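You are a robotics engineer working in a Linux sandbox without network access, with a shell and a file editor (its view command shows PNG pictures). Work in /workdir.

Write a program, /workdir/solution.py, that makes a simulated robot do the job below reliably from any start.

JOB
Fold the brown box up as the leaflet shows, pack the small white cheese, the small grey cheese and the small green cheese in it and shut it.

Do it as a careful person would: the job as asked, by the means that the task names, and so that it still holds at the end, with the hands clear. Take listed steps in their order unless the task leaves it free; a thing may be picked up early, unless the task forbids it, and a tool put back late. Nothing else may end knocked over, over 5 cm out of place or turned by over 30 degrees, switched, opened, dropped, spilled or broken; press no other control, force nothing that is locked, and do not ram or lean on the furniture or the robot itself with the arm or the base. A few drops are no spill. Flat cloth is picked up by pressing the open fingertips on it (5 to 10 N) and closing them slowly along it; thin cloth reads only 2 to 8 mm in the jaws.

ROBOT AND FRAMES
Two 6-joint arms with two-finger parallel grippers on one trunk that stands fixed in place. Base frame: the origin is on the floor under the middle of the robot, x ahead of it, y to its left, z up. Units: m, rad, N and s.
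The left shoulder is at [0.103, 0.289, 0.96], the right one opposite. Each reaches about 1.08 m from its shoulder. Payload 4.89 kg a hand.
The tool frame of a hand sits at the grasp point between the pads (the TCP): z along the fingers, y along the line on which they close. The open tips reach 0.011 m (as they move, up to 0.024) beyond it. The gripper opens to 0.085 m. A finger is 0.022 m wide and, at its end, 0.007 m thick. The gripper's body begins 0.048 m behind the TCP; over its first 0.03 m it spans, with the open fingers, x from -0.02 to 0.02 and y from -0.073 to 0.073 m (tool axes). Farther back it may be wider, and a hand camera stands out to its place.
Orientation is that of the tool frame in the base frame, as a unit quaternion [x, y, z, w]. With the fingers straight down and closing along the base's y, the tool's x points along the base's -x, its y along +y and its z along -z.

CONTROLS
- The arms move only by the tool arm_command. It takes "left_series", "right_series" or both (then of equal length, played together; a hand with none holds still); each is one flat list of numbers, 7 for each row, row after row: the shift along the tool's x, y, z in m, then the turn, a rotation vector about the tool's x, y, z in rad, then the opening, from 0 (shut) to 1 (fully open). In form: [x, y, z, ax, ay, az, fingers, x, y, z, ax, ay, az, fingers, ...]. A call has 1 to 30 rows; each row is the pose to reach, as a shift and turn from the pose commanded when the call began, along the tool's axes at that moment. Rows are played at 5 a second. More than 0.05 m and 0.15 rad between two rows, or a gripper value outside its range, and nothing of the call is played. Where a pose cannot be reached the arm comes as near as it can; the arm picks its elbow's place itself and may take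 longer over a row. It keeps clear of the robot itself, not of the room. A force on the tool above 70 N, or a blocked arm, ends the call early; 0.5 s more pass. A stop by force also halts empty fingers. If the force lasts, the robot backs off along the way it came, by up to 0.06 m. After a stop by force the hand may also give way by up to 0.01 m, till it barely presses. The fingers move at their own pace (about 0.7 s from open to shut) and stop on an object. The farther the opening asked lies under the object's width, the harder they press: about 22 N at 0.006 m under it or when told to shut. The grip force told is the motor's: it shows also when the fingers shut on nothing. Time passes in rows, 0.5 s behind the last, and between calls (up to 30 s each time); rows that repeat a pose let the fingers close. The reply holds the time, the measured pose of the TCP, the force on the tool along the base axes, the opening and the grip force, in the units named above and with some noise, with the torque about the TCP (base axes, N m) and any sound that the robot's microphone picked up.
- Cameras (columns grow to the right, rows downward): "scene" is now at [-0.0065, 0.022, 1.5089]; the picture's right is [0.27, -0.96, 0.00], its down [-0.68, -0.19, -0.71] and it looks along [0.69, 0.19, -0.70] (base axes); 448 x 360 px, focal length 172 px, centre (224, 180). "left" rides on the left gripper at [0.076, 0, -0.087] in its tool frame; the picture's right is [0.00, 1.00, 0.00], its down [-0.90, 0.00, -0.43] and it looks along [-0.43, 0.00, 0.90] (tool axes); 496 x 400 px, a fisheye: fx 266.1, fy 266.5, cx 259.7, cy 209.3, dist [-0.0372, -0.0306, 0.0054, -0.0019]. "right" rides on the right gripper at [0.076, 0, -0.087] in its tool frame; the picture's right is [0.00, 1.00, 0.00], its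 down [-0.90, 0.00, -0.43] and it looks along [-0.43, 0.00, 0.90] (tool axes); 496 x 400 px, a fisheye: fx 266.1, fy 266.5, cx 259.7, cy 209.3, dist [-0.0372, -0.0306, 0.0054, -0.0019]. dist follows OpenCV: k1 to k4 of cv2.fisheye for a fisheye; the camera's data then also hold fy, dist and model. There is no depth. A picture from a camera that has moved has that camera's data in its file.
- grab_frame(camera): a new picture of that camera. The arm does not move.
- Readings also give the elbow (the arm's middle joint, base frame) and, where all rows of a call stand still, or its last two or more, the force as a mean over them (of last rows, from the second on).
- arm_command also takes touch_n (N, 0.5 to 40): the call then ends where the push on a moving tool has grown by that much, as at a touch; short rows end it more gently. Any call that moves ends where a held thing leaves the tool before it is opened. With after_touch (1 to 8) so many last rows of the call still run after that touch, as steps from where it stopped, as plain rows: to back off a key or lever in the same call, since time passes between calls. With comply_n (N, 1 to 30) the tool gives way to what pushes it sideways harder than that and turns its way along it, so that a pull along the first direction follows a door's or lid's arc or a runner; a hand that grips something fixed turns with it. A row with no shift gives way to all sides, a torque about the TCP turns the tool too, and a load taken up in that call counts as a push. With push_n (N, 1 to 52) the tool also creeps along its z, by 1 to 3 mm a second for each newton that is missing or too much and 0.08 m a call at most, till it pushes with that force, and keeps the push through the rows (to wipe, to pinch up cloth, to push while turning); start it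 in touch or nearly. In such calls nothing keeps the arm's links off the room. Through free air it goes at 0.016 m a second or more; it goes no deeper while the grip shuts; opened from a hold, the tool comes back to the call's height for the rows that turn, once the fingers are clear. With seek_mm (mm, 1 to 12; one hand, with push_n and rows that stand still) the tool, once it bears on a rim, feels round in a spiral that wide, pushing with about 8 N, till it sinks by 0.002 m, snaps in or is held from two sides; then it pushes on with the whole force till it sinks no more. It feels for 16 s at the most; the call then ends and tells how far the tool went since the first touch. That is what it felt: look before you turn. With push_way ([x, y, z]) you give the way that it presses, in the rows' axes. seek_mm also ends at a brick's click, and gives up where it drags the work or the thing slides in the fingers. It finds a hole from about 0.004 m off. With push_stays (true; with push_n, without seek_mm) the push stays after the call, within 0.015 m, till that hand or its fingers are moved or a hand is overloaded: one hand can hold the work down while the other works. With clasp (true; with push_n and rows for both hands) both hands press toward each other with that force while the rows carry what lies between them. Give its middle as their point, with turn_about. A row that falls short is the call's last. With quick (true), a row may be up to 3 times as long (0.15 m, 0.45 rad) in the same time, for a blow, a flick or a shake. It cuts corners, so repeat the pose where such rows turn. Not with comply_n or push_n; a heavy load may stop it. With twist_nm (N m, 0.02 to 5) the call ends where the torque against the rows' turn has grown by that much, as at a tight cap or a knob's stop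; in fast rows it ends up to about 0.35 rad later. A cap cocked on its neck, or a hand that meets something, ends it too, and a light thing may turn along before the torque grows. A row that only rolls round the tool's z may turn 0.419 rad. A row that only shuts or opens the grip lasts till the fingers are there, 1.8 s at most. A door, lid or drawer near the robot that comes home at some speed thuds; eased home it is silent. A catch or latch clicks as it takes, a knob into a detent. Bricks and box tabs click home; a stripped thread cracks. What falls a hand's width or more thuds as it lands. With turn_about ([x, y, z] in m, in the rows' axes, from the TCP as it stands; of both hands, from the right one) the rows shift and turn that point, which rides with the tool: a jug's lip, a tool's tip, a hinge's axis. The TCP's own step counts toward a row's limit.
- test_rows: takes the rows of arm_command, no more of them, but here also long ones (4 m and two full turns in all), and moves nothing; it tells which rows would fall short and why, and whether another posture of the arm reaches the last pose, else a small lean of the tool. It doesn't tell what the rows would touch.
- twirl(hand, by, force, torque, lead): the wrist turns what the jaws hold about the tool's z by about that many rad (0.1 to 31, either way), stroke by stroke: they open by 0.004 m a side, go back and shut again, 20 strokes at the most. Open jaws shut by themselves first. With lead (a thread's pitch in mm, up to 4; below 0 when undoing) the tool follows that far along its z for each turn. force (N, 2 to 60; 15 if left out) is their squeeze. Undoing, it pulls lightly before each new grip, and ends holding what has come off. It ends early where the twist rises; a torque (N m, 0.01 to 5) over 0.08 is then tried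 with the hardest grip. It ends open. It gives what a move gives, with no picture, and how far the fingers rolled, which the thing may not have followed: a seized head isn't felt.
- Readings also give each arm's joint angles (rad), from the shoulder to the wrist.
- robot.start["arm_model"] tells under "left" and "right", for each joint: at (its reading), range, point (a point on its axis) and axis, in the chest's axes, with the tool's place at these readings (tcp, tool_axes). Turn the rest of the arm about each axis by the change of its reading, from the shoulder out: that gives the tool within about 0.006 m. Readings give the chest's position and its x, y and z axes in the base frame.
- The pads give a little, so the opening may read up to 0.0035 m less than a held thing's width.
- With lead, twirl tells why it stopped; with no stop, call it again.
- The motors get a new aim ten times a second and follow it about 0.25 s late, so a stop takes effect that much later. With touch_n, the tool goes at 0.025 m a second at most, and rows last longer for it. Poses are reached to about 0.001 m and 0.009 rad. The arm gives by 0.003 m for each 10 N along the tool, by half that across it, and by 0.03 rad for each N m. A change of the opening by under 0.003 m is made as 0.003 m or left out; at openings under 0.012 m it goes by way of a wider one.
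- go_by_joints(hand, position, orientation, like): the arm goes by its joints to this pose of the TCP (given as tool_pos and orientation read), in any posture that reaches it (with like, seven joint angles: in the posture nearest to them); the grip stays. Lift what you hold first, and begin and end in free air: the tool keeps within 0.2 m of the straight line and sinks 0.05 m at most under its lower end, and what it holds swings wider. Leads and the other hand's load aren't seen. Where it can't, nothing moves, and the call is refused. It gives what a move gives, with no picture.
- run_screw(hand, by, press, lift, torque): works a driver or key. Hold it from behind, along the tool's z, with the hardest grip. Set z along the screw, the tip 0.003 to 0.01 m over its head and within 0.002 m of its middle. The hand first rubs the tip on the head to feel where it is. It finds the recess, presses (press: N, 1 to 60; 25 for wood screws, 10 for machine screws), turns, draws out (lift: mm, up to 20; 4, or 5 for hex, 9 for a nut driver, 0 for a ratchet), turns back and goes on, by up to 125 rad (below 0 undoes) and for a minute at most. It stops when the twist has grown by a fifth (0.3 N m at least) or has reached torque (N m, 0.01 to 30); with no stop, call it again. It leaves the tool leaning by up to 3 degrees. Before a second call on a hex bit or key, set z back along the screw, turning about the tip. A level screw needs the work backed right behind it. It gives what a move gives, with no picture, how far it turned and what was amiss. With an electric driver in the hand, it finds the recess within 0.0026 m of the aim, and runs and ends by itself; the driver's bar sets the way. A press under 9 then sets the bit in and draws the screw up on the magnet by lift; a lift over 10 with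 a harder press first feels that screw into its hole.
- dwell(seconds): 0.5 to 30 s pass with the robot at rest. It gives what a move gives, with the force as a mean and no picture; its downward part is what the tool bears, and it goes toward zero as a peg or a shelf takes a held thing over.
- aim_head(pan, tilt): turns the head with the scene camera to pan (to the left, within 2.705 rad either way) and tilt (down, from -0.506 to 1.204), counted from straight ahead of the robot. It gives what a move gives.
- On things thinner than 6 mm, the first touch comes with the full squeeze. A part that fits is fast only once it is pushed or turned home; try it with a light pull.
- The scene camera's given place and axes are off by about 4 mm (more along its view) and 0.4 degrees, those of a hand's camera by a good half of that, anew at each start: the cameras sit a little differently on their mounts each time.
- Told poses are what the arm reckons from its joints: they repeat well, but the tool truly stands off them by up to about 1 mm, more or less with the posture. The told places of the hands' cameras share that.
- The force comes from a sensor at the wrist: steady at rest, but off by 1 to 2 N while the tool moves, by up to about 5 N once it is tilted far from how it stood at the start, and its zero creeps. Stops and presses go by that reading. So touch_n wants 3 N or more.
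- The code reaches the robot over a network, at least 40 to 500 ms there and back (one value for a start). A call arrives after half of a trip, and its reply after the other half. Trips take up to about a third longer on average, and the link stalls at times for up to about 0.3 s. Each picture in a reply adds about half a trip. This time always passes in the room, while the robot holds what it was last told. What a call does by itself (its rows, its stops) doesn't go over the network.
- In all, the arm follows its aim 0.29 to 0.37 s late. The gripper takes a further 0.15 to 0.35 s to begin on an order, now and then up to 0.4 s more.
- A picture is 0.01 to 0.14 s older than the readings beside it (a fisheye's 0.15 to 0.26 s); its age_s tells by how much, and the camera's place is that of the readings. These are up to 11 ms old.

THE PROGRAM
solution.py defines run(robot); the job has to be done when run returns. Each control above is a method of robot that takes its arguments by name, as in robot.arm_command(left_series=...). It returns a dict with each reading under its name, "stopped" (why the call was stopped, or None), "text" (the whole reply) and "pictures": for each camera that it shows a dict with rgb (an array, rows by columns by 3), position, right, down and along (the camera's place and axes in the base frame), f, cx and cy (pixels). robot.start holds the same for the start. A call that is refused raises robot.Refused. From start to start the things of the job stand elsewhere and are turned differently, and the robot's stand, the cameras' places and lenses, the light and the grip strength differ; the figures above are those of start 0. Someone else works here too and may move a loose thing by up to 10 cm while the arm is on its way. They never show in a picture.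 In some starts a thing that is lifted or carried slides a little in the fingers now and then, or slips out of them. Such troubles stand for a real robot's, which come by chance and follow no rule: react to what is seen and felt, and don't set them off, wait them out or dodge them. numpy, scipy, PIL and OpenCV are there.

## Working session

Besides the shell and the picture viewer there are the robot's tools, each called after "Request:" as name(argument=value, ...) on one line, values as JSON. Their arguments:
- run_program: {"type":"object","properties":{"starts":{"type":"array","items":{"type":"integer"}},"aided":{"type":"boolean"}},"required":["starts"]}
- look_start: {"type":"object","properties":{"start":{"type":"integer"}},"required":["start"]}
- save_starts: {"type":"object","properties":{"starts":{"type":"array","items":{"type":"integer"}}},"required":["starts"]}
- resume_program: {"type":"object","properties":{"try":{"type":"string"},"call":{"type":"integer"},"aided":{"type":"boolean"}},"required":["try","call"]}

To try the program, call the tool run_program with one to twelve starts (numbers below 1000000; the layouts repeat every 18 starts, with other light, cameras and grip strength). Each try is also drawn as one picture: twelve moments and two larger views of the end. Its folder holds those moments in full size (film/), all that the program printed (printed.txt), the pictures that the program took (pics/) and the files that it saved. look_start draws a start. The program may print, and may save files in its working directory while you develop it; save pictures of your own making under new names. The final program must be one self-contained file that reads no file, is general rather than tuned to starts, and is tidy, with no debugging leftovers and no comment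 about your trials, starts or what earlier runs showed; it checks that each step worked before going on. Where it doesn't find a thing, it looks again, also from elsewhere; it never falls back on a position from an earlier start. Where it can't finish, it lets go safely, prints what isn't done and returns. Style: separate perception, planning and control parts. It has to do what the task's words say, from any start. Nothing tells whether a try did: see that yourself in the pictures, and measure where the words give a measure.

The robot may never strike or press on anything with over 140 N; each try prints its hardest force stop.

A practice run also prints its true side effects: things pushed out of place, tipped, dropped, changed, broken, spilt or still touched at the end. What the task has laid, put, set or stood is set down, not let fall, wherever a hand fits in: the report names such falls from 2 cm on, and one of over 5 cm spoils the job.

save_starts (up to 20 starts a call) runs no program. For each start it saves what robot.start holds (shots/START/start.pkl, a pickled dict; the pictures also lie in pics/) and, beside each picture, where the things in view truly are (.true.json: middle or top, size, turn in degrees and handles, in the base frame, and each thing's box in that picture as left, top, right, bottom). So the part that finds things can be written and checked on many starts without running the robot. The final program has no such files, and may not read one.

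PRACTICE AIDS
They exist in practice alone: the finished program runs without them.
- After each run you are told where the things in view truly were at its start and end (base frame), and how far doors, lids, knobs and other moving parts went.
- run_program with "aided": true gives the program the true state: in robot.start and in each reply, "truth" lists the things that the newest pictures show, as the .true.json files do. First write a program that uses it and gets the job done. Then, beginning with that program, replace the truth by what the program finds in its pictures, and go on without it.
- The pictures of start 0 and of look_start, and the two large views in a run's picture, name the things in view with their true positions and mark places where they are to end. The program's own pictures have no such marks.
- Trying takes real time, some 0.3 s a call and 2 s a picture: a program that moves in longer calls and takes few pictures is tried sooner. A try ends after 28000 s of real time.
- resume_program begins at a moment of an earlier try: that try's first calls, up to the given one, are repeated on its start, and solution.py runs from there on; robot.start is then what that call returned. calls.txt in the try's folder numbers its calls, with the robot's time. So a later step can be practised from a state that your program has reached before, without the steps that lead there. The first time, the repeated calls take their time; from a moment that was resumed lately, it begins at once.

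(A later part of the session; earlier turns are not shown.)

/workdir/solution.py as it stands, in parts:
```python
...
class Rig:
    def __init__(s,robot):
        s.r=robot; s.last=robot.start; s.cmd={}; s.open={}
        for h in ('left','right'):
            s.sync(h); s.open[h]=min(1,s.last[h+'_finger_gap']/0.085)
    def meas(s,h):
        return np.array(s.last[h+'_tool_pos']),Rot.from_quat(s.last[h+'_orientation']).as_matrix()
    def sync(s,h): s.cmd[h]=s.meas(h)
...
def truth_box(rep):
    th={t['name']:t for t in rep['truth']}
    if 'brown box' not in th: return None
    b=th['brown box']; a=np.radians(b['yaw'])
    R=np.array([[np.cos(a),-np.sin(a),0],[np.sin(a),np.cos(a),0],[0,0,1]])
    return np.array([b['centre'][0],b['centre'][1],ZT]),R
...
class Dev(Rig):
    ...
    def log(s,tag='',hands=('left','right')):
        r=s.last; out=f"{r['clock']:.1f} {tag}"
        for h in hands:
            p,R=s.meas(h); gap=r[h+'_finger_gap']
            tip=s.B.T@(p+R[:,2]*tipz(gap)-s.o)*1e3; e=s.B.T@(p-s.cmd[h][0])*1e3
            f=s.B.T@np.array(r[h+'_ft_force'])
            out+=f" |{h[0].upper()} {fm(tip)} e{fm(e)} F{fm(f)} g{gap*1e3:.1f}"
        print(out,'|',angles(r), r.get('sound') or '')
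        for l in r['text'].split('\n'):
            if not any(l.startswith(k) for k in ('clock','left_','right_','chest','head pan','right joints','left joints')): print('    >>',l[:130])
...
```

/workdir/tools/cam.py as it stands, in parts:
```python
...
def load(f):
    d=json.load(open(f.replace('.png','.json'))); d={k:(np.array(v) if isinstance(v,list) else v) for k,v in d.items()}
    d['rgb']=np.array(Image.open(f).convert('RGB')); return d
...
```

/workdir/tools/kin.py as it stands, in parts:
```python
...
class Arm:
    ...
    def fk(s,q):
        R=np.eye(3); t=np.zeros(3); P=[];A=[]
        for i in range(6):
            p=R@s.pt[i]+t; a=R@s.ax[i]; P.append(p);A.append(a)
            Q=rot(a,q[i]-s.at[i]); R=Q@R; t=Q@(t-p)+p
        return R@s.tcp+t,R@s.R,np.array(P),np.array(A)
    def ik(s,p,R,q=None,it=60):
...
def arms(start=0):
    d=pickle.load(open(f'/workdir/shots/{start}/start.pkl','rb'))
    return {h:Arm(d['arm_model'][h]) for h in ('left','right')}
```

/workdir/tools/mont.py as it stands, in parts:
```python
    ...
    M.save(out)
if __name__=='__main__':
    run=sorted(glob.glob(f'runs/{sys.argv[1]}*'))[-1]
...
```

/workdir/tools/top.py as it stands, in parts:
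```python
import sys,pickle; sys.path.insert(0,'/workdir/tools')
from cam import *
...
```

View /workdir/view/a.png

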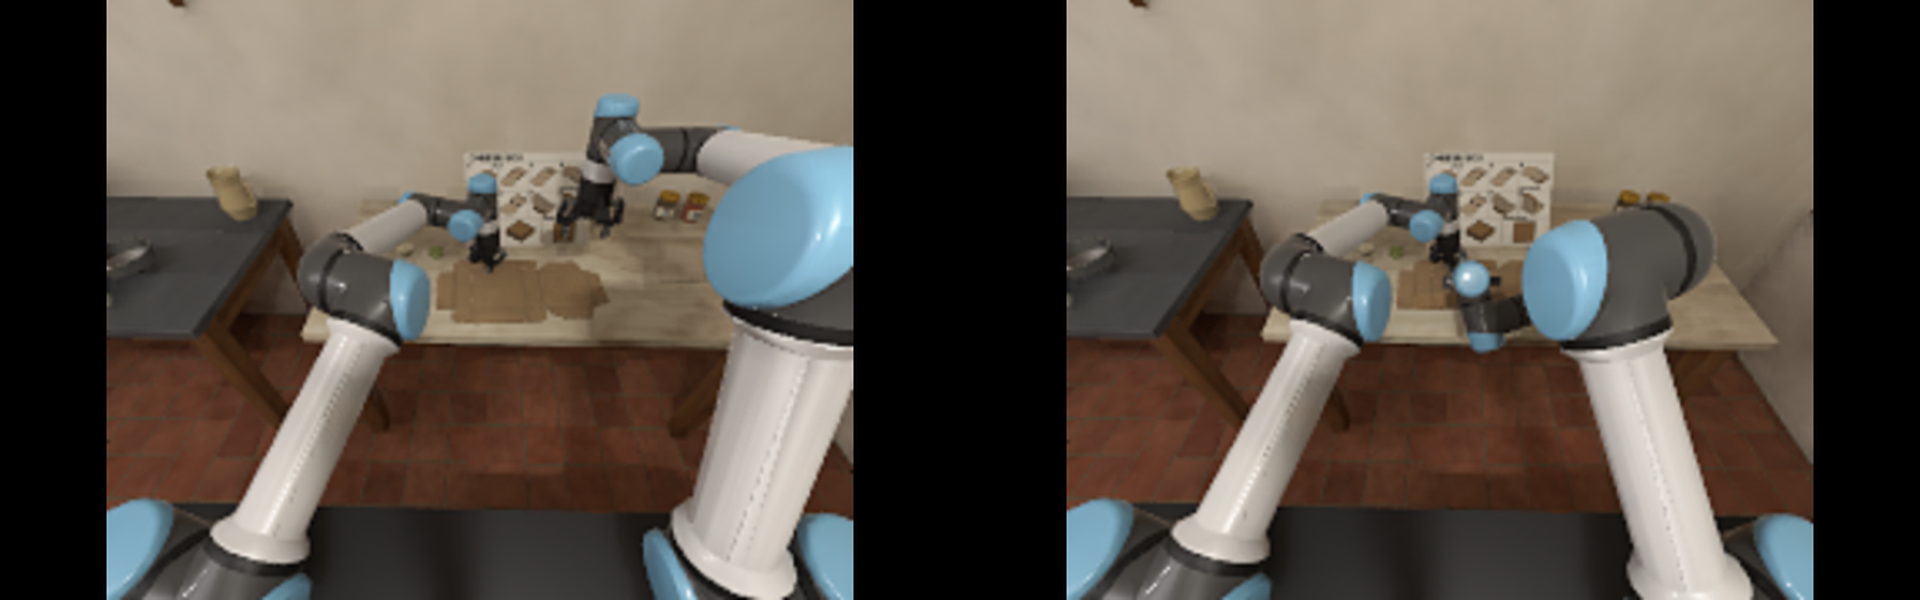

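```bash
cd /workdir && cat > dev/core.py <<'E'
import numpy as np
import cv2
from scipy.spatial.transform import Rotation as Rot

TABLE = 0.740
HANDS = ('left', 'right')


def unit(v):
    v = np.asarray(v, float)
    return v / np.linalg.norm(v)


def cos(deg):
    return np.cos(np.radians(deg))


def sin(deg):
    return np.sin(np.radians(deg))


def tool_axes(z, x):
    z = unit(z)
    x = np.asarray(x, float)
    x = unit(x - z * (x @ z))
    return np.column_stack([x, np.cross(z, x), z])


def tip_reach(gap):
    """How far the fingertips stand beyond the TCP at this opening (mm)."""
    swing = 37.0 - (85.4 - gap) / 2
    return np.sqrt(57.5 ** 2 - swing ** 2) - 33.0


class Frame:
    """Millimetre frame on the table: Y toward the lid, X across it toward the robot, Z up."""

    def __init__(self, x, y, heading):
        self.x, self.y, self.heading = x, y, heading
        along = np.array([np.cos(heading), np.sin(heading), 0.0])
        across = np.array([along[1], -along[0], 0.0])
        self.mirrored = along[1] > 0
        self.axes = np.column_stack([-across if self.mirrored else across, along, [0, 0, 1.0]])
        self.origin = np.array([x, y, TABLE])

    def world(self, p):
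        return self.origin + np.asarray(p, float) @ self.axes.T * 1e-3

    def local(self, p):
        return (np.asarray(p, float) - self.origin) @ self.axes * 1e3

    def pose(self, point, body=(0, 0, 1), camera=(1, 0, 0), gap=0.0, at=(0, 0)):
        """Tool pose that puts a spot of the fingertips' plane (at: tool x, y) on a point."""
        A = tool_axes(-np.asarray(body, float), camera)
        tcp = np.asarray(point, float) - A @ [at[0], at[1], tip_reach(gap)]
        return self.world(tcp), tool_axes(self.axes @ A[:, 2], self.axes @ A[:, 0]), gap


def lean(x=0.0, y=0.0):
    """Direction from the fingertips to a hand that leans so many degrees toward +X and +Y."""
    return unit([sin(x) * cos(y), sin(y) * cos(x), cos(x) * cos(y)])


class Arms:
    def __init__(self, robot):
        self.robot = robot
        self.reading = robot.start
        self.aim = {}
        for hand in HANDS:
            self.aim[hand] = (*self.measured(hand), min(85.0, self.gap(hand)))

    def measured(self, hand):
        return (np.array(self.reading[hand + '_tool_pos']),
                Rot.from_quat(self.reading[hand + '_orientation']).as_matrix())

    def gap(self, hand):
        return self.reading[hand + '_finger_gap'] * 1e3

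    def force(self, hand):
        return np.array(self.reading[hand + '_ft_force'])

    def tip(self, hand):
        p, R = self.measured(hand)
        return p + R[:, 2] * tip_reach(self.gap(hand)) * 1e-3

    def resync(self, *hands):
        for hand in hands or HANDS:
            self.aim[hand] = (*self.measured(hand), self.aim[hand][2])

    def rows(self, paths, step, turn):
        paths = {h: p if isinstance(p, list) else [p] for h, p in paths.items()}
        rows = {h: [] for h in paths}
        last = {h: self.aim[h] for h in paths}
        for k in range(max(map(len, paths.values()))):
            goal = {h: p[min(k, len(p) - 1)] for h, p in paths.items()}
            spin = {h: Rot.from_matrix(last[h][1].T @ goal[h][1]).as_rotvec() for h in paths}
            count = max(1, *(int(np.ceil(max(np.linalg.norm(goal[h][0] - last[h][0]) * 1e3 / step,
                                             np.linalg.norm(spin[h]) / turn))) for h in paths))
            for h in paths:
                (p0, R0, _), (p1, _, gap) = last[h], goal[h]
                rows[h] += [(p0 + (p1 - p0) * t, R0 @ Rot.from_rotvec(spin[h] * t).as_matrix(), gap)
                            for t in np.arange(1, count + 1) / count]
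            last = goal
        return rows

    def move(self, paths, step=45.0, turn=0.14, **options):
        rows = self.rows(paths, step, turn)
        for first in range(0, len(next(iter(rows.values()))), 30):
            series = {}
            for hand, poses in rows.items():
                p0, R0, _ = self.aim[hand]
                poses = poses[first:first + 30]
                series[hand + '_series'] = [
                    float(v) for p, R, gap in poses
                    for v in (*(R0.T @ (p - p0)), *Rot.from_matrix(R0.T @ R).as_rotvec(), min(1.0, gap / 85))]
                self.aim[hand] = poses[-1]
            self.reading = self.robot.arm_command(**series, **options)
            if self.reading['stopped']:
                self.resync(*rows)
                return True
        return False

    def shifted(self, hand, by=(0, 0, 0), gap=None):
        p, R, old = self.aim[hand]
        return p + np.asarray(by, float) * 1e-3, R, old if gap is None else gap

    def hold_still(self, hand, rows, gap=None, **options):
        return self.move({hand: [self.shifted(hand, gap=gap)] * rows}, **options)

    def dwell(self, seconds):
        self.reading = self.robot.dwell(seconds=seconds)
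E
cat > dev/dbg.py <<'E'
SHORT={'right side':'Rs','left side':'Ls','right front ear':'Rfe','left front ear':'Lfe','right back ear':'Rbe','left back ear':'Lbe','front wall':'fw','wall top':'wt','inner wall':'iw','back wall':'bw','lid':'lid','lid flap':'flap','right lid wing':'Rw','left lid wing':'Lw'}
def fm(v,d=1): return '('+' '.join(f'{x:.{d}f}' for x in v)+')'
class Dev(Arms):
    box=None
    def things(s): return {t['name']:t for t in s.reading.get('truth',[])}
    def truebox(s):
        th=s.things()
        if 'brown box' not in th: return s.box
        b=th['brown box']; c=np.array(b['centre'][:2]); a=np.radians(b['yaw']+90)
        ax=np.array([np.cos(a),np.sin(a)])
        # refine with the hinge pivots (each rounded to 1 mm)
        M={'back wall':(0,81.5),'front wall':(0,-81.5),'right side':(86.5,0),'left side':(-86.5,0)}
        P=[(np.zeros(2),c)]+[(np.array(v)*1e-3,np.array(th['brown box '+k]['pivot'][:2])) for k,v in M.items() if 'brown box '+k in th]
        for k in ('back wall','front wall'):
            pass
        ex=np.array([ax[1],-ax[0]])
        c=np.mean([w-ex*m[0]-ax*m[1] for m,w in P],0)
        return Frame(c[0],c[1],a)
    def log(s,tag='',hands=HANDS,ang=True):
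        r=s.reading; out=f"{r['clock']:.1f} {tag}"
        for h in hands:
            e=(s.measured(h)[0]-s.aim[h][0])@s.box.axes*1e3
            out+=f" |{h[0].upper()}{fm(s.box.local(s.tip(h)))} e{fm(e)} F{fm(s.force(h)@s.box.axes)} g{s.gap(h):.0f}"
        th=s.things()
        if ang:
            out+=' | '+' '.join(f"{v}={th['brown box '+k]['now']:.0f}" for k,v in SHORT.items() if 'brown box '+k in th and abs(th['brown box '+k]['now'])>1.5)
        if 'brown box' in th:
            b=th['brown box']; out+=f" B{fm(s.box.local(b['centre']),0)} {(b['yaw']+90-np.degrees(s.box.heading)+180)%360-180:.0f},{b['tilt']}"
        print(out)
        for l in r['text'].split('\n'):
            if l.strip() and not any(l.startswith(k) for k in ('clock','left_','right_','chest','head pan','right joints','left joints')): print('    >>',l[:140])
    def grab(s,c):
        r=s.robot.grab_frame(camera=c); s.reading={**s.reading,**{k:v for k,v in r.items() if k=='truth'}}; return r['pictures'][c]
E
cat > tools/dry.py <<'E'
"""kinematic dry run of solution.py: reach, hand-hand clearance, table clearance"""
import sys,pickle,json,glob,numpy as np
sys.path.insert(0,'/workdir/tools')
from kin import *
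def seg(a,b,r):
    n=max(2,int(np.linalg.norm(b-a)/0.015)+1); return [(*(a+(b-a)*t),r) for t in np.linspace(0,1,n)]
def tipr(gap): return (np.sqrt(57.5**2-(37-(85.4-gap)/2)**2)-33)*1e-3
def spheres(arm,q,gap):
    p,R,P,A=arm.fk(q); S={}
    lat=P[4]-P[3]; lat/=np.linalg.norm(lat); z=R[:,2]; wc=P[5]-0.1*z
    up=P[2]+lat*0.131
    S['upper']=seg(P[1],up,0.05); S['elbow']=seg(up+lat*0.02,P[2],0.065); S['fore']=seg(P[2],P[3],0.042)
    d=(wc-P[4])/np.linalg.norm(wc-P[4])
    S['w1']=seg(P[3]-lat*0.02,P[4],0.043); S['w2']=seg(P[4]-0.025*d,wc,0.043); S['w3']=seg(wc-0.025*z,P[5],0.043)
    S['palm']=seg(P[5],p-0.085*z,0.04)
    S['cam']=seg(p+R@[0.04,0,-0.115],p+R@[0.082,0,-0.102],0.024)
    t=tipr(gap); g=gap*5e-4; F=[]
    for s in (1,-1):
        for x in (-0.007,0.007):
            F+=seg(p+R@[x,s*(g+0.004),t-0.004],p+R@[x,s*(g+0.004),t-0.035],0.004)
            F+=seg(p+R@[x,s*(g+0.008),t-0.037],p+R@[x,s*(g+0.022),t-0.05],0.009)
            F+=seg(p+R@[x,s*(g+0.022),t-0.05],p+R@[x,s*0.05,-0.08],0.01)
    S['finger']=F
    names=[k for k,v in S.items() for _ in v]
    return np.array([x for v in S.values() for x in v]),names
class Fake:
    class Refused(Exception): pass
    def __init__(s,start=14,box=None,init=None,verbose=True):
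        d=pickle.load(open(f'/workdir/shots/{start}/start.pkl','rb')); s.arms=arms(start); s.verbose=verbose
        th={}
        for f in glob.glob(f'/workdir/shots/{start}/pics/*.true.json'):
            for t in json.load(open(f))['things']:
                if 'moves' not in t: th[t['name']]=t
        if box: th['brown box'].update(centre=[box[0],box[1],0.741],yaw=box[2])
        s.truth=list(th.values()); s.d=d; s.t=0; s.n=0
        s.q={h:a.at.copy() for h,a in s.arms.items()}; s.gap={h:85. for h in s.q}
        s.cmd={h:s.arms[h].fk(s.q[h])[:2] for h in s.q}; s.start=s.reply(); s.worst=[0,1,1]; s.tag=''
    def reply(s,stopped=None):
        r=dict(s.d); r.update(clock=s.t,stopped=stopped,text='',truth=s.truth)
        for h in s.q:
            p,R=s.cmd[h]
            r[h+'_tool_pos']=list(p); r[h+'_orientation']=list(Rot.from_matrix(R).as_quat()); r[h+'_finger_gap']=s.gap[h]*1e-3; r[h+'_ft_force']=[0,0,0]
            r[h+'_joint angles']=[*s.q[h][:2],0,*s.q[h][2:]]
        return r
    def dwell(s,seconds): s.t+=seconds; s.n+=1; return s.reply()
    def aim_head(s,**k): return s.reply()
    def grab_frame(s,camera): s.n+=1; return s.reply()
    def arm_command(s,left_series=None,right_series=None,**kw):
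        ser={h:np.reshape(v,(-1,7)) for h,v in (('left',left_series),('right',right_series)) if v is not None}
        n=len(next(iter(ser.values()))); assert n<=30; c0=dict(s.cmd); s.n+=1; s.t+=n*0.2+0.8
        we=(0,''); wc=(1,''); wt=(1,''); wl=(9,'')
        for k in range(n):
            for h,v in ser.items():
                p=c0[h][0]+c0[h][1]@v[k,:3]; R=c0[h][1]@Rot.from_rotvec(v[k,3:6]).as_matrix()
                assert np.linalg.norm(p-s.cmd[h][0])<=0.0501
                s.cmd[h]=(p,R); s.gap[h]=v[k,6]*85; a=s.arms[h]
                s.q[h],e=a.ik(p,R,s.q[h]); we=max(we,(e,h))
                m=np.minimum(s.q[h]-a.rng[:,0],a.rng[:,1]-s.q[h]); wl=min(wl,(m.min(),f'{h[0]}{m.argmin()}'))
            (A,an),(B,bn)=[spheres(s.arms[h],s.q[h],s.gap[h]) for h in ('left','right')]
            D=np.linalg.norm(A[:,None,:3]-B[None,:,:3],axis=2)-A[:,3:]-B[:,3]; i,j=np.unravel_index(D.argmin(),D.shape)
            wc=min(wc,(D.min(),an[i]+'/'+bn[j]))
            for X,nm,h in ((A,an,'L'),(B,bn,'R')):
                z=np.where((X[:,0]>0.56)&(np.array(nm)!='finger'),X[:,2]-X[:,3]-0.74,1); wt=min(wt,(z.min(),h+nm[z.argmin()]))
        bad=we[0]>3e-4 or wc[0]<0.015 or wt[0]<0.01 or wl[0]<0.15
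        s.worst=[max(s.worst[0],we[0]),min(s.worst[1],wc[0]),min(s.worst[2],wt[0])]
        if s.verbose>1 or (bad and s.verbose):
            import inspect; fr=[f for f in inspect.stack()[1:] if f.function not in ('move','hold_still')][0]
            print(f'#{s.n} {fr.function}:{fr.lineno} ik {we[0]*1e3:.1f}{we[1][:1]} clear {wc[0]*1e3:.0f} {wc[1]} table {wt[0]*1e3:.0f} {wt[1]} limit {wl[0]:.2f} {wl[1]}',file=sys.stderr)
        return s.reply('touch' if 'touch_n' in kw else None)
if __name__=='__main__':
    import io,contextlib
    g={'__name__':'sol'}; exec(compile(open('/workdir/solution.py').read(),'solution.py','exec'),g)
    start=int(sys.argv[1]); v=int(sys.argv[2]) if len(sys.argv)>2 else 1
    box=[float(x) for x in sys.argv[3].split(',')] if len(sys.argv)>3 else None
    f=Fake(start,box,verbose=v)
    with contextlib.redirect_stdout(io.StringIO()): g['run'](f)
    print('calls',f.n,'time',round(f.t),'worst',np.round(np.array(f.worst)*1e3,1))
E
cat > mk <<'E'
#!/bin/bash
# build an experiment: mk file [more files]
cd /workdir; cat dev/core.py dev/dbg.py "$@" > solution.py
E
chmod +x mk
cat > dev/e1.py <<'E'
def side_pose(box,s,x,z,tilt,Y=0,gap=85):
    # s: +1 near, -1 far; tilt>0 leans outward; reference = inner tip edge of the pads
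    return box.pose((s*x,Y,z),lean(s*tilt),(1,0,0),gap,at=(-11*s,0))
def run(robot):
    a=Dev(robot); a.box=box=a.truebox(); print(box.x,box.y,np.degrees(box.heading))
    # pull the blank toward the robot
    P=lambda x,z: side_pose(box,-1,x,z,-8,45)
    a.move({'right':[P(142,80),P(142,8)],'left':side_pose(box,1,190,120,0,-150)}); a.resync(); a.move({'right':P(142,8)})
    a.move({'right':P(142,-5)},touch_n=3); a.log('table',['right'])
    z0=box.local(a.tip('right'))[2]
    a.move({'right':P(142,1)})
    a.move({'right':P(134-45,1)},step=10); a.log('pulled',['right'])
    a.move({'right':P(134-37,1)}); a.log('off',['right'])
    a.box=box=a.truebox(); print(box.x,box.y,np.degrees(box.heading))
    S=lambda x,z,t: {'left':side_pose(box,1,x,z,t),'right':side_pose(box,-1,x,z,t)}
    def both(L,**k): a.move({h:[S(*v)[h] for v in L] for h in HANDS},**k)
    both([(142,60,-3),(142,8,-3)]); a.resync(); both([(142,8,-3)]); a.log('above')
    both([(140,0.3,-3)]); a.log('low')
    both([(134,0.3,-3)]); a.log('edge')
    both([(131,0.3,-3)]); a.log('3')
    both([(129,0.3,-3)]); a.log('5')
    r=42.5
    for th in (8,16,30,45):
        both([(86.5+r*cos(th),0.3+r*sin(th)*0.8,-3)],step=4); a.log(f'arc{th}')
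E
./mk dev/e1.py && python3 tools/dry.py 14 2
```

```text
calls 16 time 21 worst [105.9  25.3 -75.5]#1 run:172 ik 0.1r clear 196 w2/elbow table 65 Rpalm limit 0.39 r2
#2 run:172 ik 0.0r clear 196 w2/elbow table 65 Rpalm limit 0.45 r2
#3 run:173 ik 0.0r clear 196 w3/elbow table 52 Rpalm limit 0.46 r2
#4 run:175 ik 0.0r clear 196 w2/elbow table 58 Rpalm limit 0.46 r2
#5 run:176 ik 0.0r clear 164 finger/w2 table 58 Rpalm limit 0.53 r2
#6 run:177 ik 0.0r clear 169 finger/w2 table 58 Rpalm limit 0.78 r2
#7 both:180 ik 93.6r clear 68 w3/w2 table -76 Rpalm limit 0.00 r2
#8 both:180 ik 51.8r clear 68 w3/w2 table -76 Rpalm limit 0.00 r2
#9 both:180 ik 105.9r clear 65 w3/w2 table -32 Rpalm limit 0.00 r2
#10 both:180 ik 61.2r clear 57 w3/w2 table 10 Rpalm limit 0.00 r2
#11 both:180 ik 26.3r clear 53 w3/w2 table 36 Rpalm limit 0.00 r2
#12 both:180 ik 0.1r clear 49 w2/w2 table 57 Lpalm limit 0.02 r2
#13 both:180 ik 0.1r clear 48 w2/w2 table 59 Lpalm limit 0.03 r2
#14 both:180 ik 0.1r clear 46 w2/w2 table 64 Lpalm limit 0.07 r2
#15 both:180 ik 0.1r clear 38 w2/w2 table 69 Rpalm limit 0.13 r2
#16 both:180 ik 0.1r clear 25 w2/w2 table 76 Rpalm limit 0.23 r2
```

```bash
cd /workdir && cat > tools/probe.py <<'E'
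import sys; sys.path.insert(0,'/workdir/tools')
from dry import *
exec(open('/workdir/dev/core.py').read())
AR=arms(14)
def solve(h,pose):
    a=AR[h]; p0,R0=a.fk(a.at)[:2]; q=a.at.copy(); rv=Rot.from_matrix(R0.T@pose[1]).as_rotvec()
    for t in np.linspace(0.2,1,5): q,e=a.ik(p0+(pose[0]-p0)*t,R0@Rot.from_rotvec(rv*t).as_matrix(),q)
    return q,e
def check(L,R):
    (ql,el),(qr,er)=solve('left',L),solve('right',R)
    (A,an),(B,bn)=spheres(AR['left'],ql,L[2]),spheres(AR['right'],qr,R[2])
    D=np.linalg.norm(A[:,None,:3]-B[None,:,:3],axis=2)-A[:,3:]-B[:,3]; i,j=np.unravel_index(D.argmin(),D.shape)
    m=lambda h,q:np.minimum(q-AR[h].rng[:,0],AR[h].rng[:,1]-q)
    ml,mr=m('left',ql),m('right',qr)
    return f'clear {D.min()*1e3:.0f} {an[i]}/{bn[j]} ik {el*1e3:.0f},{er*1e3:.0f} lim L{ml.argmin()}:{ml.min():.2f} R{mr.argmin()}:{mr.min():.2f}'
E
cat > /tmp/p.py <<'E'
exec(open('/workdir/tools/probe.py').read())
def side_pose(box,s,x,z,tilt,Y=0,gap=85):
    return box.pose((s*x,Y,z),lean(s*tilt),(1,0,0),gap,at=(-11*s,0))
for y,Y in ((-0.04,0),(-0.04,215),(-0.12,0)):
  box=Frame(0.72,y,-np.pi/2); print(y,Y)
  for x,z,tn,tf in [(140,0,0,0),(115,20,10,0),(88,25,15,0),(88,25,25,5),(60,25,25,0),(60,25,35,0),(60,25,35,10),(60,25,25,20),(60,25,45,0)]:
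    print(x,z,tn,tf,check(side_pose(box,1,x,z,tn,Y),side_pose(box,-1,x,z,tf,Y)),' || swapped',check(side_pose(box,-1,x,z,tf,Y),side_pose(box,1,x,z,tn,Y)))
E
python3 /tmp/p.py
```

```text
-0.04 0
140 0 0 0 clear 98 w2/elbow ik 0,0 lim L1:1.19 R2:0.52  || swapped clear 101 w2/w3 ik 82,0 lim L2:0.00 R2:1.10
115 20 10 0 clear 92 w3/w2 ik 0,0 lim L1:1.21 R2:0.69  || swapped clear 98 w2/w3 ik 0,0 lim L2:0.34 R2:1.06
88 25 15 0 clear 61 w3/w2 ik 0,0 lim L1:1.19 R2:0.84  || swapped clear 67 w2/w3 ik 0,0 lim L2:0.57 R2:1.08
88 25 25 5 clear 105 w3/elbow ik 0,0 lim L4:1.16 R2:0.71  || swapped clear 106 elbow/w3 ik 0,0 lim L2:0.38 R2:0.99
60 25 25 0 clear 40 palm/cam ik 0,0 lim L1:1.14 R1:0.95  || swapped clear 40 cam/palm ik 0,0 lim L2:0.75 R2:1.06
60 25 35 0 clear 56 palm/cam ik 0,0 lim L4:1.07 R1:0.95  || swapped clear 56 cam/palm ik 0,0 lim L2:0.75 R2:1.00
60 25 35 10 clear 79 palm/cam ik 0,0 lim L4:1.07 R2:0.74  || swapped clear 79 cam/palm ik 0,0 lim L2:0.43 R2:1.00
60 25 25 20 clear 75 w3/elbow ik 0,0 lim L1:1.14 R2:0.38  || swapped clear 22 cam/finger ik 188,0 lim L2:0.00 R2:1.06
60 25 45 0 clear 72 palm/cam ik 0,0 lim L4:0.97 R1:0.95  || swapped clear 72 cam/palm ik 0,0 lim L2:0.75 R2:0.97
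-0.04 215
140 0 0 0 clear 70 w3/fore ik 0,0 lim L1:0.86 R1:0.91  || swapped clear 198 cam/w2 ik 871,0 lim L3:0.00 R2:0.80
115 20 10 0 clear 75 w3/fore ik 0,0 lim L1:0.89 R1:0.99  || swapped clear 198 cam/w2 ik 867,0 lim L3:0.00 R2:0.75
88 25 15 0 clear 51 w3/w2 ik 0,0 lim L1:0.87 R1:1.06  || swapped clear 195 cam/w2 ik 844,0 lim L3:0.00 R2:0.77
88 25 25 5 clear 102 w3/fore ik 0,0 lim L1:0.88 R1:1.02  || swapped clear 62 cam/finger ik 991,0 lim L1:0.00 R2:0.67
60 25 25 0 clear 38 w3/w2 ik 0,0 lim L1:0.84 R1:1.11  || swapped clear 3 w2/finger ik 475,0 lim L2:0.00 R2:0.75
60 25 35 0 clear 56 palm/cam ik 0,0 lim L1:0.83 R1:1.11  || swapped clear 2 w2/finger ik 475,0 lim L2:0.00 R2:0.68
60 25 35 10 clear 79 palm/cam ik 0,0 lim L1:0.83 R1:1.03  || swapped clear 60 cam/finger ik 964,0 lim L1:0.00 R2:0.68
60 25 25 20 clear 86 palm/cam ik 0,0 lim L1:0.84 R2:0.89  || swapped clear 82 cam/finger ik 917,0 lim L1:0.00 R2:0.75
60 25 45 0 clear 72 palm/cam ik 0,0 lim L1:0.79 R1:1.11  || swapped clear 1 w2/finger ik 475,0 lim L2:0.00 R2:0.65
-0.12 0
140 0 0 0 clear 95 w2/w2 ik 0,0 lim L1:1.09 R2:0.75  || swapped clear 78 w2/palm ik 335,0 lim L2:0.00 R2:0.96
115 20 10 0 clear 88 w3/w2 ik 0,0 lim L1:1.12 R2:0.88  || swapped clear 64 cam/finger ik 188,0 lim L2:0.00 R2:0.92
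88 25 15 0 clear 56 w3/w2 ik 0,0 lim L1:1.09 R1:0.97  || swapped clear 60 w2/w3 ik 86,0 lim L2:0.00 R2:0.94
88 25 25 5 clear 106 palm/cam ik 0,0 lim L1:1.09 R2:0.90  || swapped clear 25 cam/finger ik 190,0 lim L2:0.00 R2:0.85
60 25 25 0 clear 40 palm/cam ik 0,0 lim L1:1.05 R1:1.03  || swapped clear 40 cam/palm ik 0,0 lim L2:0.36 R2:0.92
60 25 35 0 clear 56 palm/cam ik 0,0 lim L1:1.02 R1:1.03  || swapped clear 56 cam/palm ik 0,0 lim L2:0.36 R2:0.85
60 25 35 10 clear 79 palm/cam ik 0,0 lim L1:1.02 R2:0.93  || swapped clear -10 cam/finger ik 178,0 lim L2:0.00 R2:0.85
60 25 25 20 clear 79 w3/elbow ik 0,0 lim L1:1.05 R2:0.65  || swapped clear 22 cam/finger ik 889,0 lim L1:0.00 R2:0.92
60 25 45 0 clear 72 palm/cam ik 0,0 lim L4:0.91 R1:1.03  || swapped clear 72 cam/palm ik 0,0 lim L2:0.36 R2:0.83
```

```bash
cd /workdir && cat > dev/e1.py <<'E'
def side_pose(box,s,x,z,tilt,Y=0,gap=85):
    # s: +1 near, -1 far; tilt>0 leans outward; reference = inner tip edge of the pads
    return box.pose((s*x,Y,z),lean(s*tilt),(1,0,0),gap,at=(-11*s,0))
def run(robot):
    a=Dev(robot); a.box=box=a.truebox(); print(box.x,box.y,np.degrees(box.heading))
    # pull the blank toward the robot
    P=lambda x,z: side_pose(box,-1,x,z,-8,45)
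    a.move({'right':[P(142,80),P(142,10)],'left':side_pose(box,1,200,120,0,-100)}); a.resync()
    a.move({'right':P(142,-5)},touch_n=3); a.log('table',['right'])
    a.move({'right':P(142,2.3)})
    a.move({'right':P(134-50,2.3)},step=10); a.log('pulled',['right'])
    a.move({'right':P(134-42,2.3)}); a.log('off',['right'])
    a.box=box=a.truebox() if a.reading['text'] else Frame(0.725,box.y,box.heading); print(box.x,box.y,np.degrees(box.heading))
    S=lambda x,z,t: {'left':side_pose(box,1,x,z,t),'right':side_pose(box,-1,x,z,t)}
    def both(L,**k): a.move({h:[S(*v)[h] for v in L] for h in HANDS},**k)
    both([(142,60,0),(142,8,0)]); a.resync(); both([(142,8,0)]); a.log('above')
    both([(140,0.3,0)]); a.log('low')
    both([(134,0.3,0)]); a.log('edge')
    both([(131,0.3,0)]); a.log('3')
    both([(129,0.3,0)]); a.log('5')
    r=42.5
    for th in (8,16,30,45):
        both([(86.5+r*cos(th),0.3+r*sin(th)*0.8,0)],step=4); a.log(f'arc{th}')
E
./mk dev/e1.py && python3 tools/dry.py 14 1
```

```text
calls 15 time 20 worst [ 0.1 51.4 51.8]
```

Request:
run_program(starts=[14], aided=true)

```text
start 14: the program ran to its end; ended at 22 s after 15 calls; force stops 0; side effects: cheese box right side is still touched; cheese box left side is still touched; picture: runs/012_start14/film.png
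truly, at the start (base frame, m): brown box middle [0.775, -0.041, 0.741], turned -177.0 degrees; small white cheese middle [0.955, 0.268, 0.749], turned -139.0 degrees; brown box inside top [0.775, -0.043, 0.743], turned -177.0 degrees; small grey cheese middle [0.643, 0.237, 0.749], turned -159.0 degrees; small green cheese middle [0.941, 0.164, 0.749], turned 173.0 degrees; brown box right lid wing middle [0.684, -0.256, 0.741], turned to 0.0 degrees (shut 90.0, open 0.0); brown box lid middle [0.784, -0.248, 0.741], turned to 0.0 degrees (shut 90.0, open 0.0); brown box right back ear middle [0.669, -0.152, 0.741], turned to 0.0 degrees (shut 90.0, open 0.0); brown box back wall middle [0.78, -0.147, 0.741], turned to -0.0 degrees (shut 90.0, open 0.0); brown box lid flap middle [0.789, -0.344, 0.741], turned to 0.0 degrees (shut 90.0, open 0.0); brown box left lid wing middle [0.885, -0.247, 0.741], turned to 0.0 degrees (shut 90.0, open 0.0); brown box right side middle [0.664, -0.046, 0.741], turned to 0.0 degrees (shut 90.0, open 0.0); brown box left back ear middle [0.891, -0.142, 0.741], turned to 0.0 degrees (shut 90.0, open 0.0); brown box left side middle [0.886, -0.036, 0.741], turned to 0.0 degrees (shut 90.0, open 0.0); brown box right front ear middle [0.659, 0.061, 0.741], turned to -0.0 degrees (shut 90.0, open 0.0); brown box front wall middle [0.77, 0.065, 0.741], turned to -0.0 degrees (shut 90.0, open 0.0)
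truly, at the end (base frame, m): brown box middle [0.724, -0.047, 0.741], turned -176.0 degrees; small white cheese middle [0.955, 0.268, 0.749], turned -139.0 degrees; brown box inside top [0.724, -0.049, 0.743], turned -176.0 degrees; small grey cheese middle [0.643, 0.237, 0.749], turned -159.0 degrees; small green cheese middle [0.941, 0.164, 0.749], turned 173.0 degrees; brown box right side middle [0.618, -0.054, 0.755], turned to 34.0 degrees (shut 90.0, open 0.0); brown box left side middle [0.829, -0.039, 0.758], turned to 42.8 degrees (shut 90.0, open 0.0); brown box left back ear middle [0.836, -0.145, 0.758], turned to 0.0 degrees (shut 90.0, open 0.0); brown box right front ear middle [0.61, 0.053, 0.755], turned to 0.1 degrees (shut 90.0, open 0.0); brown box right back ear middle [0.625, -0.16, 0.755], turned to 0.1 degrees (shut 90.0, open 0.0); brown box left front ear middle [0.821, 0.068, 0.758], turned to 0.0 degrees (shut 90.0, open 0.0); brown box back wall middle [0.732, -0.153, 0.741], turned to 0.1 degrees (shut 90.0, open 0.0); brown box front wall middle [0.717, 0.059, 0.741], turned to 0.0 degrees (shut 90.0, open 0.0); brown box wall top middle [0.715, 0.087, 0.742], turned to 0.0 degrees (shut 90.0, open 0.0); brown box inner wall middle [0.713, 0.114, 0.742], turned to -0.0 degrees (shut 90.0, open 0.0); brown box left lid wing middle [0.84, -0.25, 0.742], turned to 0.0 degrees (shut 90.0, open 0.0)
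truly, parts that move: brown box right lid wing turns from 90 (shut) to 0 (open) degrees: 0 at the start, 0 to 0 on the way, 0 at the end; brown box lid turns from 90 (shut) to 0 (open) degrees: 0 at the start, 0 to 0 on the way, 0 at the end; brown box right back ear turns from 90 (shut) to 0 (open) degrees: 0 at the start, 0 to 0.1 on the way, 0.1 at the end; brown box back wall turns from 90 (shut) to 0 (open) degrees: -0 at the start, -0 to 0.1 on the way, 0.1 at the end; brown box lid flap turns from 90 (shut) to 0 (open) degrees: 0 at the start, 0 to 0 on the way, 0 at the end; brown box left lid wing turns from 90 (shut) to 0 (open) degrees: 0 at the start, 0 to 0 on the way, 0 at the end; brown box right side turns from 90 (shut) to 0 (open) degrees: 0 at the start, 0 to 34 on the way, 34 at the end; brown box left back ear turns from 90 (shut) to 0 (open) degrees: 0 at the start, 0 to 0 on the way, 0 at the end
0.7748000000000002 -0.0412 -87.0
4.5 table |R(-152.7 44.6 1.8) e(0.0 0.0 0.0) F(0.1 -0.1 1.2) g85 |  B(-0 -0 1) 0,0
    >> stopped in row 1 (right hand): the force on the tool changed by as much as was asked; the commanded pose now lies on the row's line, as far 
7.7 pulled |R(-94.8 44.6 4.4) e(0.0 -0.4 0.4) F(-0.2 -0.4 0.4) g85 |  B(52 1 2) 1,0
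8.8 off |R(-102.9 44.8 3.8) e(-0.1 -0.1 -0.1) F(0.3 0.2 0.0) g85 |  B(52 1 2) 1,0
0.7232000000000001 -0.045399999999999996 -86.0
11.8 above |L(153.0 0.2 7.5) e(-0.0 0.2 -0.6) F(0.1 -0.0 0.1) g85 |R(-153.3 0.1 8.0) e(-0.3 0.1 -0.1) F(0.7 -0.1 0.3) g85 |  B(0 -0 2) 0,0
12.9 low |L(151.1 -0.6 -0.2) e(0.1 -0.6 -0.6) F(0.1 -0.1 0.0) g85 |R(-150.9 -0.3 0.4) e(0.1 -0.3 0.0) F(-0.0 -0.3 0.6) g85 |  B(0 -0 2) 0,0
14.0 edge |L(147.9 -0.6 -0.3) e(2.8 -0.6 -0.7) F(8.1 -2.4 2.1) g85 |R(-144.8 -0.4 0.8) e(0.2 -0.4 0.4) F(-2.6 0.2 1.1) g85 |  B(1 1 2) 0,0
15.0 3 |L(147.8 -0.6 -0.1) e(5.7 -0.6 -0.7) F(14.8 -3.1 3.8) g86 |R(-144.7 0.2 1.7) e(-2.6 0.2 1.3) F(-10.2 0.5 0.2) g85 |  B(1 1 2) 0,0
16.1 5 |L(147.7 -0.5 -0.1) e(7.6 -0.5 -0.7) F(20.6 -4.0 5.0) g86 |R(-144.8 1.0 2.5) e(-4.6 1.0 2.1) F(-17.0 0.3 0.3) g85 |  B(1 1 2) 0,0
17.4 arc8 |L(147.8 -0.4 0.2) e(8.0 -0.4 -4.9) F(20.8 -2.4 -3.0) g85 |R(-144.7 0.9 7.3) e(-4.9 0.9 2.2) F(-15.9 0.8 0.1) g85 |  B(1 1 4) 0,1
18.7 arc16 |L(146.1 0.4 7.0) e(7.6 0.4 -2.8) F(20.9 -0.3 -0.7) g85 |R(-144.3 1.2 12.0) e(-5.7 1.2 2.2) F(-20.2 0.6 0.1) g85 | Rs=8 Ls=13 B(0 2 2) 0,0
20.2 arc30 |L(143.8 0.8 15.5) e(9.3 0.8 -1.9) F(23.6 -1.3 1.6) g85 |R(-140.9 1.3 23.2) e(-6.3 1.3 5.8) F(-20.6 1.0 5.3) g85 | Rs=19 Ls=27 B(0 2 1) 0,0
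21.7 arc45 |L(137.2 0.9 27.3) e(9.5 0.9 2.7) F(28.1 -1.3 12.1) g86 |R(-134.5 1.4 34.2) e(-6.7 1.4 9.6) F(-19.0 1.1 11.5) g86 | Rs=34 Ls=43 B(-1 2 1) 0,0
```

```bash
cd /workdir && cat > dev/fold.py <<'E'
PAD_WIDE, PAD_THICK = 11.0, 7.0
SIDE_HINGE, END_HINGE, SKIN = 86.5, 81.5, 1.5


def ray(angle):
    return np.array([cos(angle), sin(angle)])


def pad_path(hinge, length, angle, tilt, reach, squeeze):
    """(out, up) of a pad's lower edge while it carries a panel: first by its edge, then by its face."""
    under = SKIN * ray(angle - 90)
    root = np.array([hinge, SKIN])
    flush = 90 - tilt
    if angle >= flush:
        spot = root + under + reach * ray(angle)
    else:
        slid = np.interp(angle, [45, flush], [0, length - reach])
        spot = root + under + length * ray(angle) - slid * ray(flush)
    return spot - squeeze * ray(max(0, angle - 90))


def pair_pose(box, s, out, up, tilt, Y, gap):
    return box.pose((s * out, Y, up), lean(s * tilt), (1, 0, 0), gap, at=(-PAD_WIDE * s, 0))


def fold_pair(a, box, hinge, length, Y, gap, top, reach):
    near, far = 'left', 'right'
    sides = {near: 1, far: -1}
    edge = hinge + length
    floor = {}
    a.move({h: [pair_pose(box, s, edge + 7, z, 0, Y, gap) for z in (70, 8)] for h, s in sides.items()})
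    a.resync()
    for h, s in sides.items():
        felt = a.move({h: pair_pose(box, s, edge + 7, -2.5, 0, Y, gap)}, touch_n=3)
        floor[h] = box.local(a.tip(h))[2] if felt else 0.3
        a.log(f'floor {felt}', [h])
    a.move({h: [pair_pose(box, s, edge + o, floor[h] + 0.2, 0, Y, gap) for o in (6, -4.5)] for h, s in sides.items()}, step=6)
    a.log('squeezed')
    def poses(angle):
        out = {}
        for h, s in sides.items():
            tilt = np.interp(angle, [30, 80, 140], [0, 15, 32] if s > 0 else [0, 0, 5])
            squeeze = np.interp(angle, [0, 15, 35, 60], [4.5, 4, 2.5, 1.5])
            r = np.interp(angle, [80, 140], [reach + 2, reach])
            x, z = pad_path(hinge, length, angle, tilt, r, squeeze)
            out[h] = pair_pose(box, s, x, z + floor[h], tilt, Y, gap)
        return out
    for angles in ((5, 10, 15, 22), (30, 38, 46), (54, 62, 70, 80), (90, 100, 110, 120), (130, top)):
        rows = [poses(t) for t in angles]
        a.move({h: [r[h] for r in rows] for h in sides})
        a.log(f'to {angles[-1]}')
    a.dwell(1); a.log('held')
    rows = [poses(t) for t in (120, 100)]
    a.move({h: [r[h] for r in rows] + [pair_pose(box, s, hinge + 35, z, 15 * (s > 0), Y, gap) for z in (35, 90)] for h, s in sides.items()})
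    a.log('released')


def hold_down(a, box, hand, point, body, camera, force):
    P = lambda z: box.pose((*point, z), body, camera)
    a.move({hand: [P(90), P(12)]})
    a.resync(hand)
    a.move({hand: P(-3)}, touch_n=4)
    a.hold_still(hand, 6, push_n=force, push_stays=True, push_way=[float(v) for v in a.aim[hand][1].T @ [0, 0, -1]])
    a.log('holding', [hand])


def sweep_ear(a, box, hand, s, end, top, body=(0, 0, 1), upright=77):
    up = np.array([s * cos(upright), 0, sin(upright)])
    inward = np.array([-s * sin(upright), 0, cos(upright)])
    out = np.array([0, end, 0])
    root = np.array([s * SIDE_HINGE, end * 79, SKIN]) + 10 * up
    def P(angle, clear=0, lift=0):
        back = sin(angle) * out - cos(angle) * inward
        stand = SKIN + PAD_WIDE * abs(back[0]) + PAD_THICK * abs(back[1]) + clear
        p = root + 37 * (cos(angle) * out + sin(angle) * inward) + stand * back
        return box.pose((p[0], p[1], max(p[2], 12) + lift), body, (1, 0, 0))
    a.move({hand: [P(0, 18, 65), P(0, 18)]})
    a.move({hand: [P(t) for t in range(0, 91, 15)]}); a.log('ear 90', [hand])
    a.move({hand: [P(t) for t in np.linspace(105, top, 5)]}); a.log(f'ear {top}', [hand])
    a.move({hand: [P(t) for t in (top - 20, top - 40)] + [P(110, 0, 60)]}); a.log('ear off', [hand])
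E
cat > dev/e2.py <<'E'
def run(robot):
    a=Dev(robot); a.box=box=a.truebox()
    P=lambda x,z: pair_pose(box,-1,x,z,-8,45,85)
    a.move({'right':[P(142,80),P(142,10)],'left':pair_pose(box,1,200,120,0,-100,85)}); a.resync()
    a.move({'right':[P(142,3.5),P(135-35,3.5),P(135-27,3.5)]},step=12)
    a.box=box=a.truebox() if a.reading['text'] else Frame(0.74,box.y,box.heading); print(box.x,box.y,np.degrees(box.heading))
    fold_pair(a,box,86.5,48.5,0,85,140,33)
    a.move({'left':box.pose((130,-150,100)),'right':box.pose((-60,60,100),lean(0,20),(1,0,0))})
    if a.reading['text']: a.box=box=a.truebox()
    hold_down(a,box,'right',(0,45),lean(0,20),(1,0,0),25)
    sweep_ear(a,box,'left',1,-1,158,lean(0,-5))
    sweep_ear(a,box,'left',-1,-1,158,lean(0,-5))
    a.dwell(1); a.log('end')
    a.grab('left');a.grab('right')
E
./mk dev/fold.py dev/e2.py && python3 tools/dry.py 14 1
```

```text
calls 28 time 42 worst [ 0.1 46.2 53.7]#3 fold_pair:195 ik 0.1r clear 68 w1/elbow table 64 Rpalm limit 0.11 r2
```

Request:
run_program(starts=[14], aided=true)

```text
start 14: the program ran to its end; ended at 52 s after 28 calls; force stops 0; side effects: cheese box is still touched; picture: runs/013_start14/film.png
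truly, at the start (base frame, m): brown box middle [0.775, -0.041, 0.741], turned -177.0 degrees; small white cheese middle [0.955, 0.268, 0.749], turned -139.0 degrees; brown box inside top [0.775, -0.043, 0.743], turned -177.0 degrees; small grey cheese middle [0.643, 0.237, 0.749], turned -159.0 degrees; small green cheese middle [0.941, 0.164, 0.749], turned 173.0 degrees; brown box right lid wing middle [0.684, -0.256, 0.741], turned to 0.0 degrees (shut 90.0, open 0.0); brown box lid middle [0.784, -0.248, 0.741], turned to 0.0 degrees (shut 90.0, open 0.0); brown box right back ear middle [0.669, -0.152, 0.741], turned to 0.0 degrees (shut 90.0, open 0.0); brown box back wall middle [0.78, -0.147, 0.741], turned to -0.0 degrees (shut 90.0, open 0.0); brown box lid flap middle [0.789, -0.344, 0.741], turned to 0.0 degrees (shut 90.0, open 0.0); brown box left lid wing middle [0.885, -0.247, 0.741], turned to 0.0 degrees (shut 90.0, open 0.0); brown box right side middle [0.664, -0.046, 0.741], turned to 0.0 degrees (shut 90.0, open 0.0); brown box left back ear middle [0.891, -0.142, 0.741], turned to 0.0 degrees (shut 90.0, open 0.0); brown box left side middle [0.886, -0.036, 0.741], turned to 0.0 degrees (shut 90.0, open 0.0); brown box right front ear middle [0.659, 0.061, 0.741], turned to -0.0 degrees (shut 90.0, open 0.0); brown box front wall middle [0.77, 0.065, 0.741], turned to -0.0 degrees (shut 90.0, open 0.0)
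truly, at the end (base frame, m): brown box middle [0.781, -0.041, 0.741], turned -178.0 degrees; small white cheese middle [0.955, 0.268, 0.749], turned -139.0 degrees; brown box inside top [0.781, -0.042, 0.743], turned -178.0 degrees; small grey cheese middle [0.643, 0.237, 0.749], turned -159.0 degrees; small green cheese middle [0.941, 0.164, 0.749], turned 173.0 degrees; brown box back wall middle [0.785, -0.147, 0.741], turned to 0.1 degrees (shut 90.0, open 0.0); brown box front wall middle [0.776, 0.066, 0.742], turned to 0.0 degrees (shut 90.0, open 0.0); brown box right back ear middle [0.675, -0.151, 0.742], turned to 0.1 degrees (shut 90.0, open 0.0); brown box right side middle [0.67, -0.045, 0.742], turned to 0.1 degrees (shut 90.0, open 0.0); brown box left front ear middle [0.887, 0.072, 0.742], turned to -0.0 degrees (shut 90.0, open 0.0); brown box left back ear middle [0.896, -0.141, 0.742], turned to 0.1 degrees (shut 90.0, open 0.0); brown box wall top middle [0.775, 0.094, 0.742], turned to -0.0 degrees (shut 90.0, open 0.0); brown box left side middle [0.892, -0.036, 0.741], turned to 0.1 degrees (shut 90.0, open 0.0); brown box inner wall middle [0.774, 0.121, 0.742], turned to -0.0 degrees (shut 90.0, open 0.0); brown box lid middle [0.79, -0.248, 0.742], turned to -0.1 degrees (shut 90.0, open 0.0); brown box right lid wing middle [0.689, -0.255, 0.742], turned to 0.0 degrees (shut 90.0, open 0.0)
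truly, parts that move: brown box right lid wing turns from 90 (shut) to 0 (open) degrees: 0 at the start, 0 to 0 on the way, 0 at the end; brown box lid turns from 90 (shut) to 0 (open) degrees: 0 at the start, -0.1 to 0 on the way, -0.1 at the end; brown box right back ear turns from 90 (shut) to 0 (open) degrees: 0 at the start, 0 to 0.1 on the way, 0.1 at the end; brown box back wall turns from 90 (shut) to 0 (open) degrees: -0 at the start, -0 to 0.1 on the way, 0.1 at the end; brown box lid flap turns from 90 (shut) to 0 (open) degrees: 0 at the start, 0 to 0 on the way, 0 at the end; brown box left lid wing turns from 90 (shut) to 0 (open) degrees: 0 at the start, 0 to 0 on the way, 0 at the end; brown box right side turns from 90 (shut) to 0 (open) degrees: 0 at the start, 0 to 0.1 on the way, 0.1 at the end; brown box left back ear turns from 90 (shut) to 0 (open) degrees: 0 at the start, 0 to 0.1 on the way, 0.1 at the end
0.7748000000000002 -0.0412 -87.0
10.7 floor True |L(152.8 0.4 0.0) e(0.0 0.0 0.0) F(0.1 -0.3 1.0) g85 |  B(-0 -0 1) 0,0
    >> stopped in row 2 (left hand): the force on the tool changed by as much as was asked; the commanded pose now lies on the row's line, as far a
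11.9 floor False |R(-141.7 12.9 41.6) e(11.8 13.0 43.9) F(0.1 0.1 0.3) g85 |  B(-0 -0 1) 0,0
    >> right hand out of reach, approached as far as the arm can: row 1 (row 1: joint 3 at its end (1 is at the shoulder); short by 0.019 m and 0.0
13.4 squeezed |L(141.8 -0.5 0.0) e(0.3 -0.5 -0.3) F(0.3 0.3 -0.3) g85 |R(-129.6 12.5 43.0) e(12.4 12.6 42.3) F(-0.2 0.3 0.0) g85 |  B(-5 0 2) -1,0
15.1 to 22 |L(139.6 -0.6 18.6) e(0.0 -0.6 0.2) F(0.2 -0.6 -0.1) g85 |R(-127.5 12.5 61.5) e(12.5 12.6 42.7) F(0.2 0.2 0.4) g85 |  B(-5 0 2) -1,0
16.5 to 46 |L(130.4 -0.1 34.6) e(0.3 -0.1 0.3) F(0.1 -0.4 -0.2) g85 |R(-117.0 13.2 77.9) e(13.7 13.3 42.4) F(0.4 0.1 0.3) g85 |  B(-5 0 2) -1,0
18.2 to 80 |L(103.5 0.2 33.9) e(0.3 0.1 0.9) F(1.4 -0.8 0.9) g85 |R(-92.4 13.2 80.3) e(14.0 13.2 41.3) F(-0.1 0.5 0.3) g85 |  B(-5 0 2) -1,0
19.9 to 120 |L(79.4 0.3 25.8) e(-0.2 0.3 -0.1) F(1.3 -1.2 1.2) g85 |R(-67.9 12.8 71.2) e(13.3 12.9 40.8) F(-0.2 0.1 0.4) g85 |  B(-5 0 2) -1,0
21.2 to 140 |L(70.5 0.2 17.6) e(-0.1 0.2 0.6) F(1.7 -1.4 2.1) g85 |R(-59.9 12.8 62.9) e(12.8 12.9 40.7) F(-0.2 0.0 0.1) g85 |  B(-5 0 2) -1,0
22.9 held |L(70.6 0.2 17.6) e(0.0 0.2 0.6) F(1.4 -1.4 2.0) g85 |R(-59.9 12.8 62.9) e(12.8 12.9 40.7) F(-0.3 0.0 -0.1) g85 |  B(-5 0 2) -1,0
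24.8 released |L(132.6 -0.3 87.2) e(0.5 -0.3 -0.1) F(0.3 -0.2 0.3) g85 |R(-117.0 13.4 133.1) e(15.9 13.5 42.9) F(0.3 0.3 -0.2) g85 |  B(-5 0 2) -1,0
33.2 holding |R(1.8 46.5 3.1) e(0.2 0.4 -1.2) F(6.8 0.9 24.7) g0 |  B(-1 -0 1) 0,0
38.1 ear 90 |L(52.5 -86.8 20.6) e(0.0 0.7 1.0) F(-0.4 0.8 -0.1) g0 |  B(-1 -0 1) 0,0
40.0 ear 158 |L(62.1 -49.3 18.3) e(-0.2 0.7 1.0) F(-0.5 -0.4 0.8) g0 |  B(-1 -0 1) 0,0
41.6 ear off |L(51.2 -76.8 80.4) e(0.5 0.5 0.4) F(0.4 -0.3 -0.1) g0 |  B(-1 -0 1) 0,0
46.0 ear 90 |L(-53.2 -86.2 21.3) e(-0.3 1.3 1.7) F(-0.3 0.2 -0.3) g0 |  B(-1 -0 1) 0,0
47.9 ear 158 |L(-62.4 -48.9 19.2) e(0.3 1.0 1.9) F(0.6 0.5 0.2) g0 |  B(-1 -0 1) 0,0
49.6 ear off |L(-50.5 -76.5 81.9) e(0.7 0.8 1.9) F(-0.2 0.3 0.1) g0 |  B(-1 -0 1) 0,0
51.3 end |L(-50.8 -76.4 81.7) e(0.4 0.9 1.7) F(-0.5 0.3 -0.1) g0 |R(1.4 46.5 3.1) e(-0.2 0.4 -1.2) F(5.8 0.9 24.3) g0 |  B(-1 -0 1) 0,0
```

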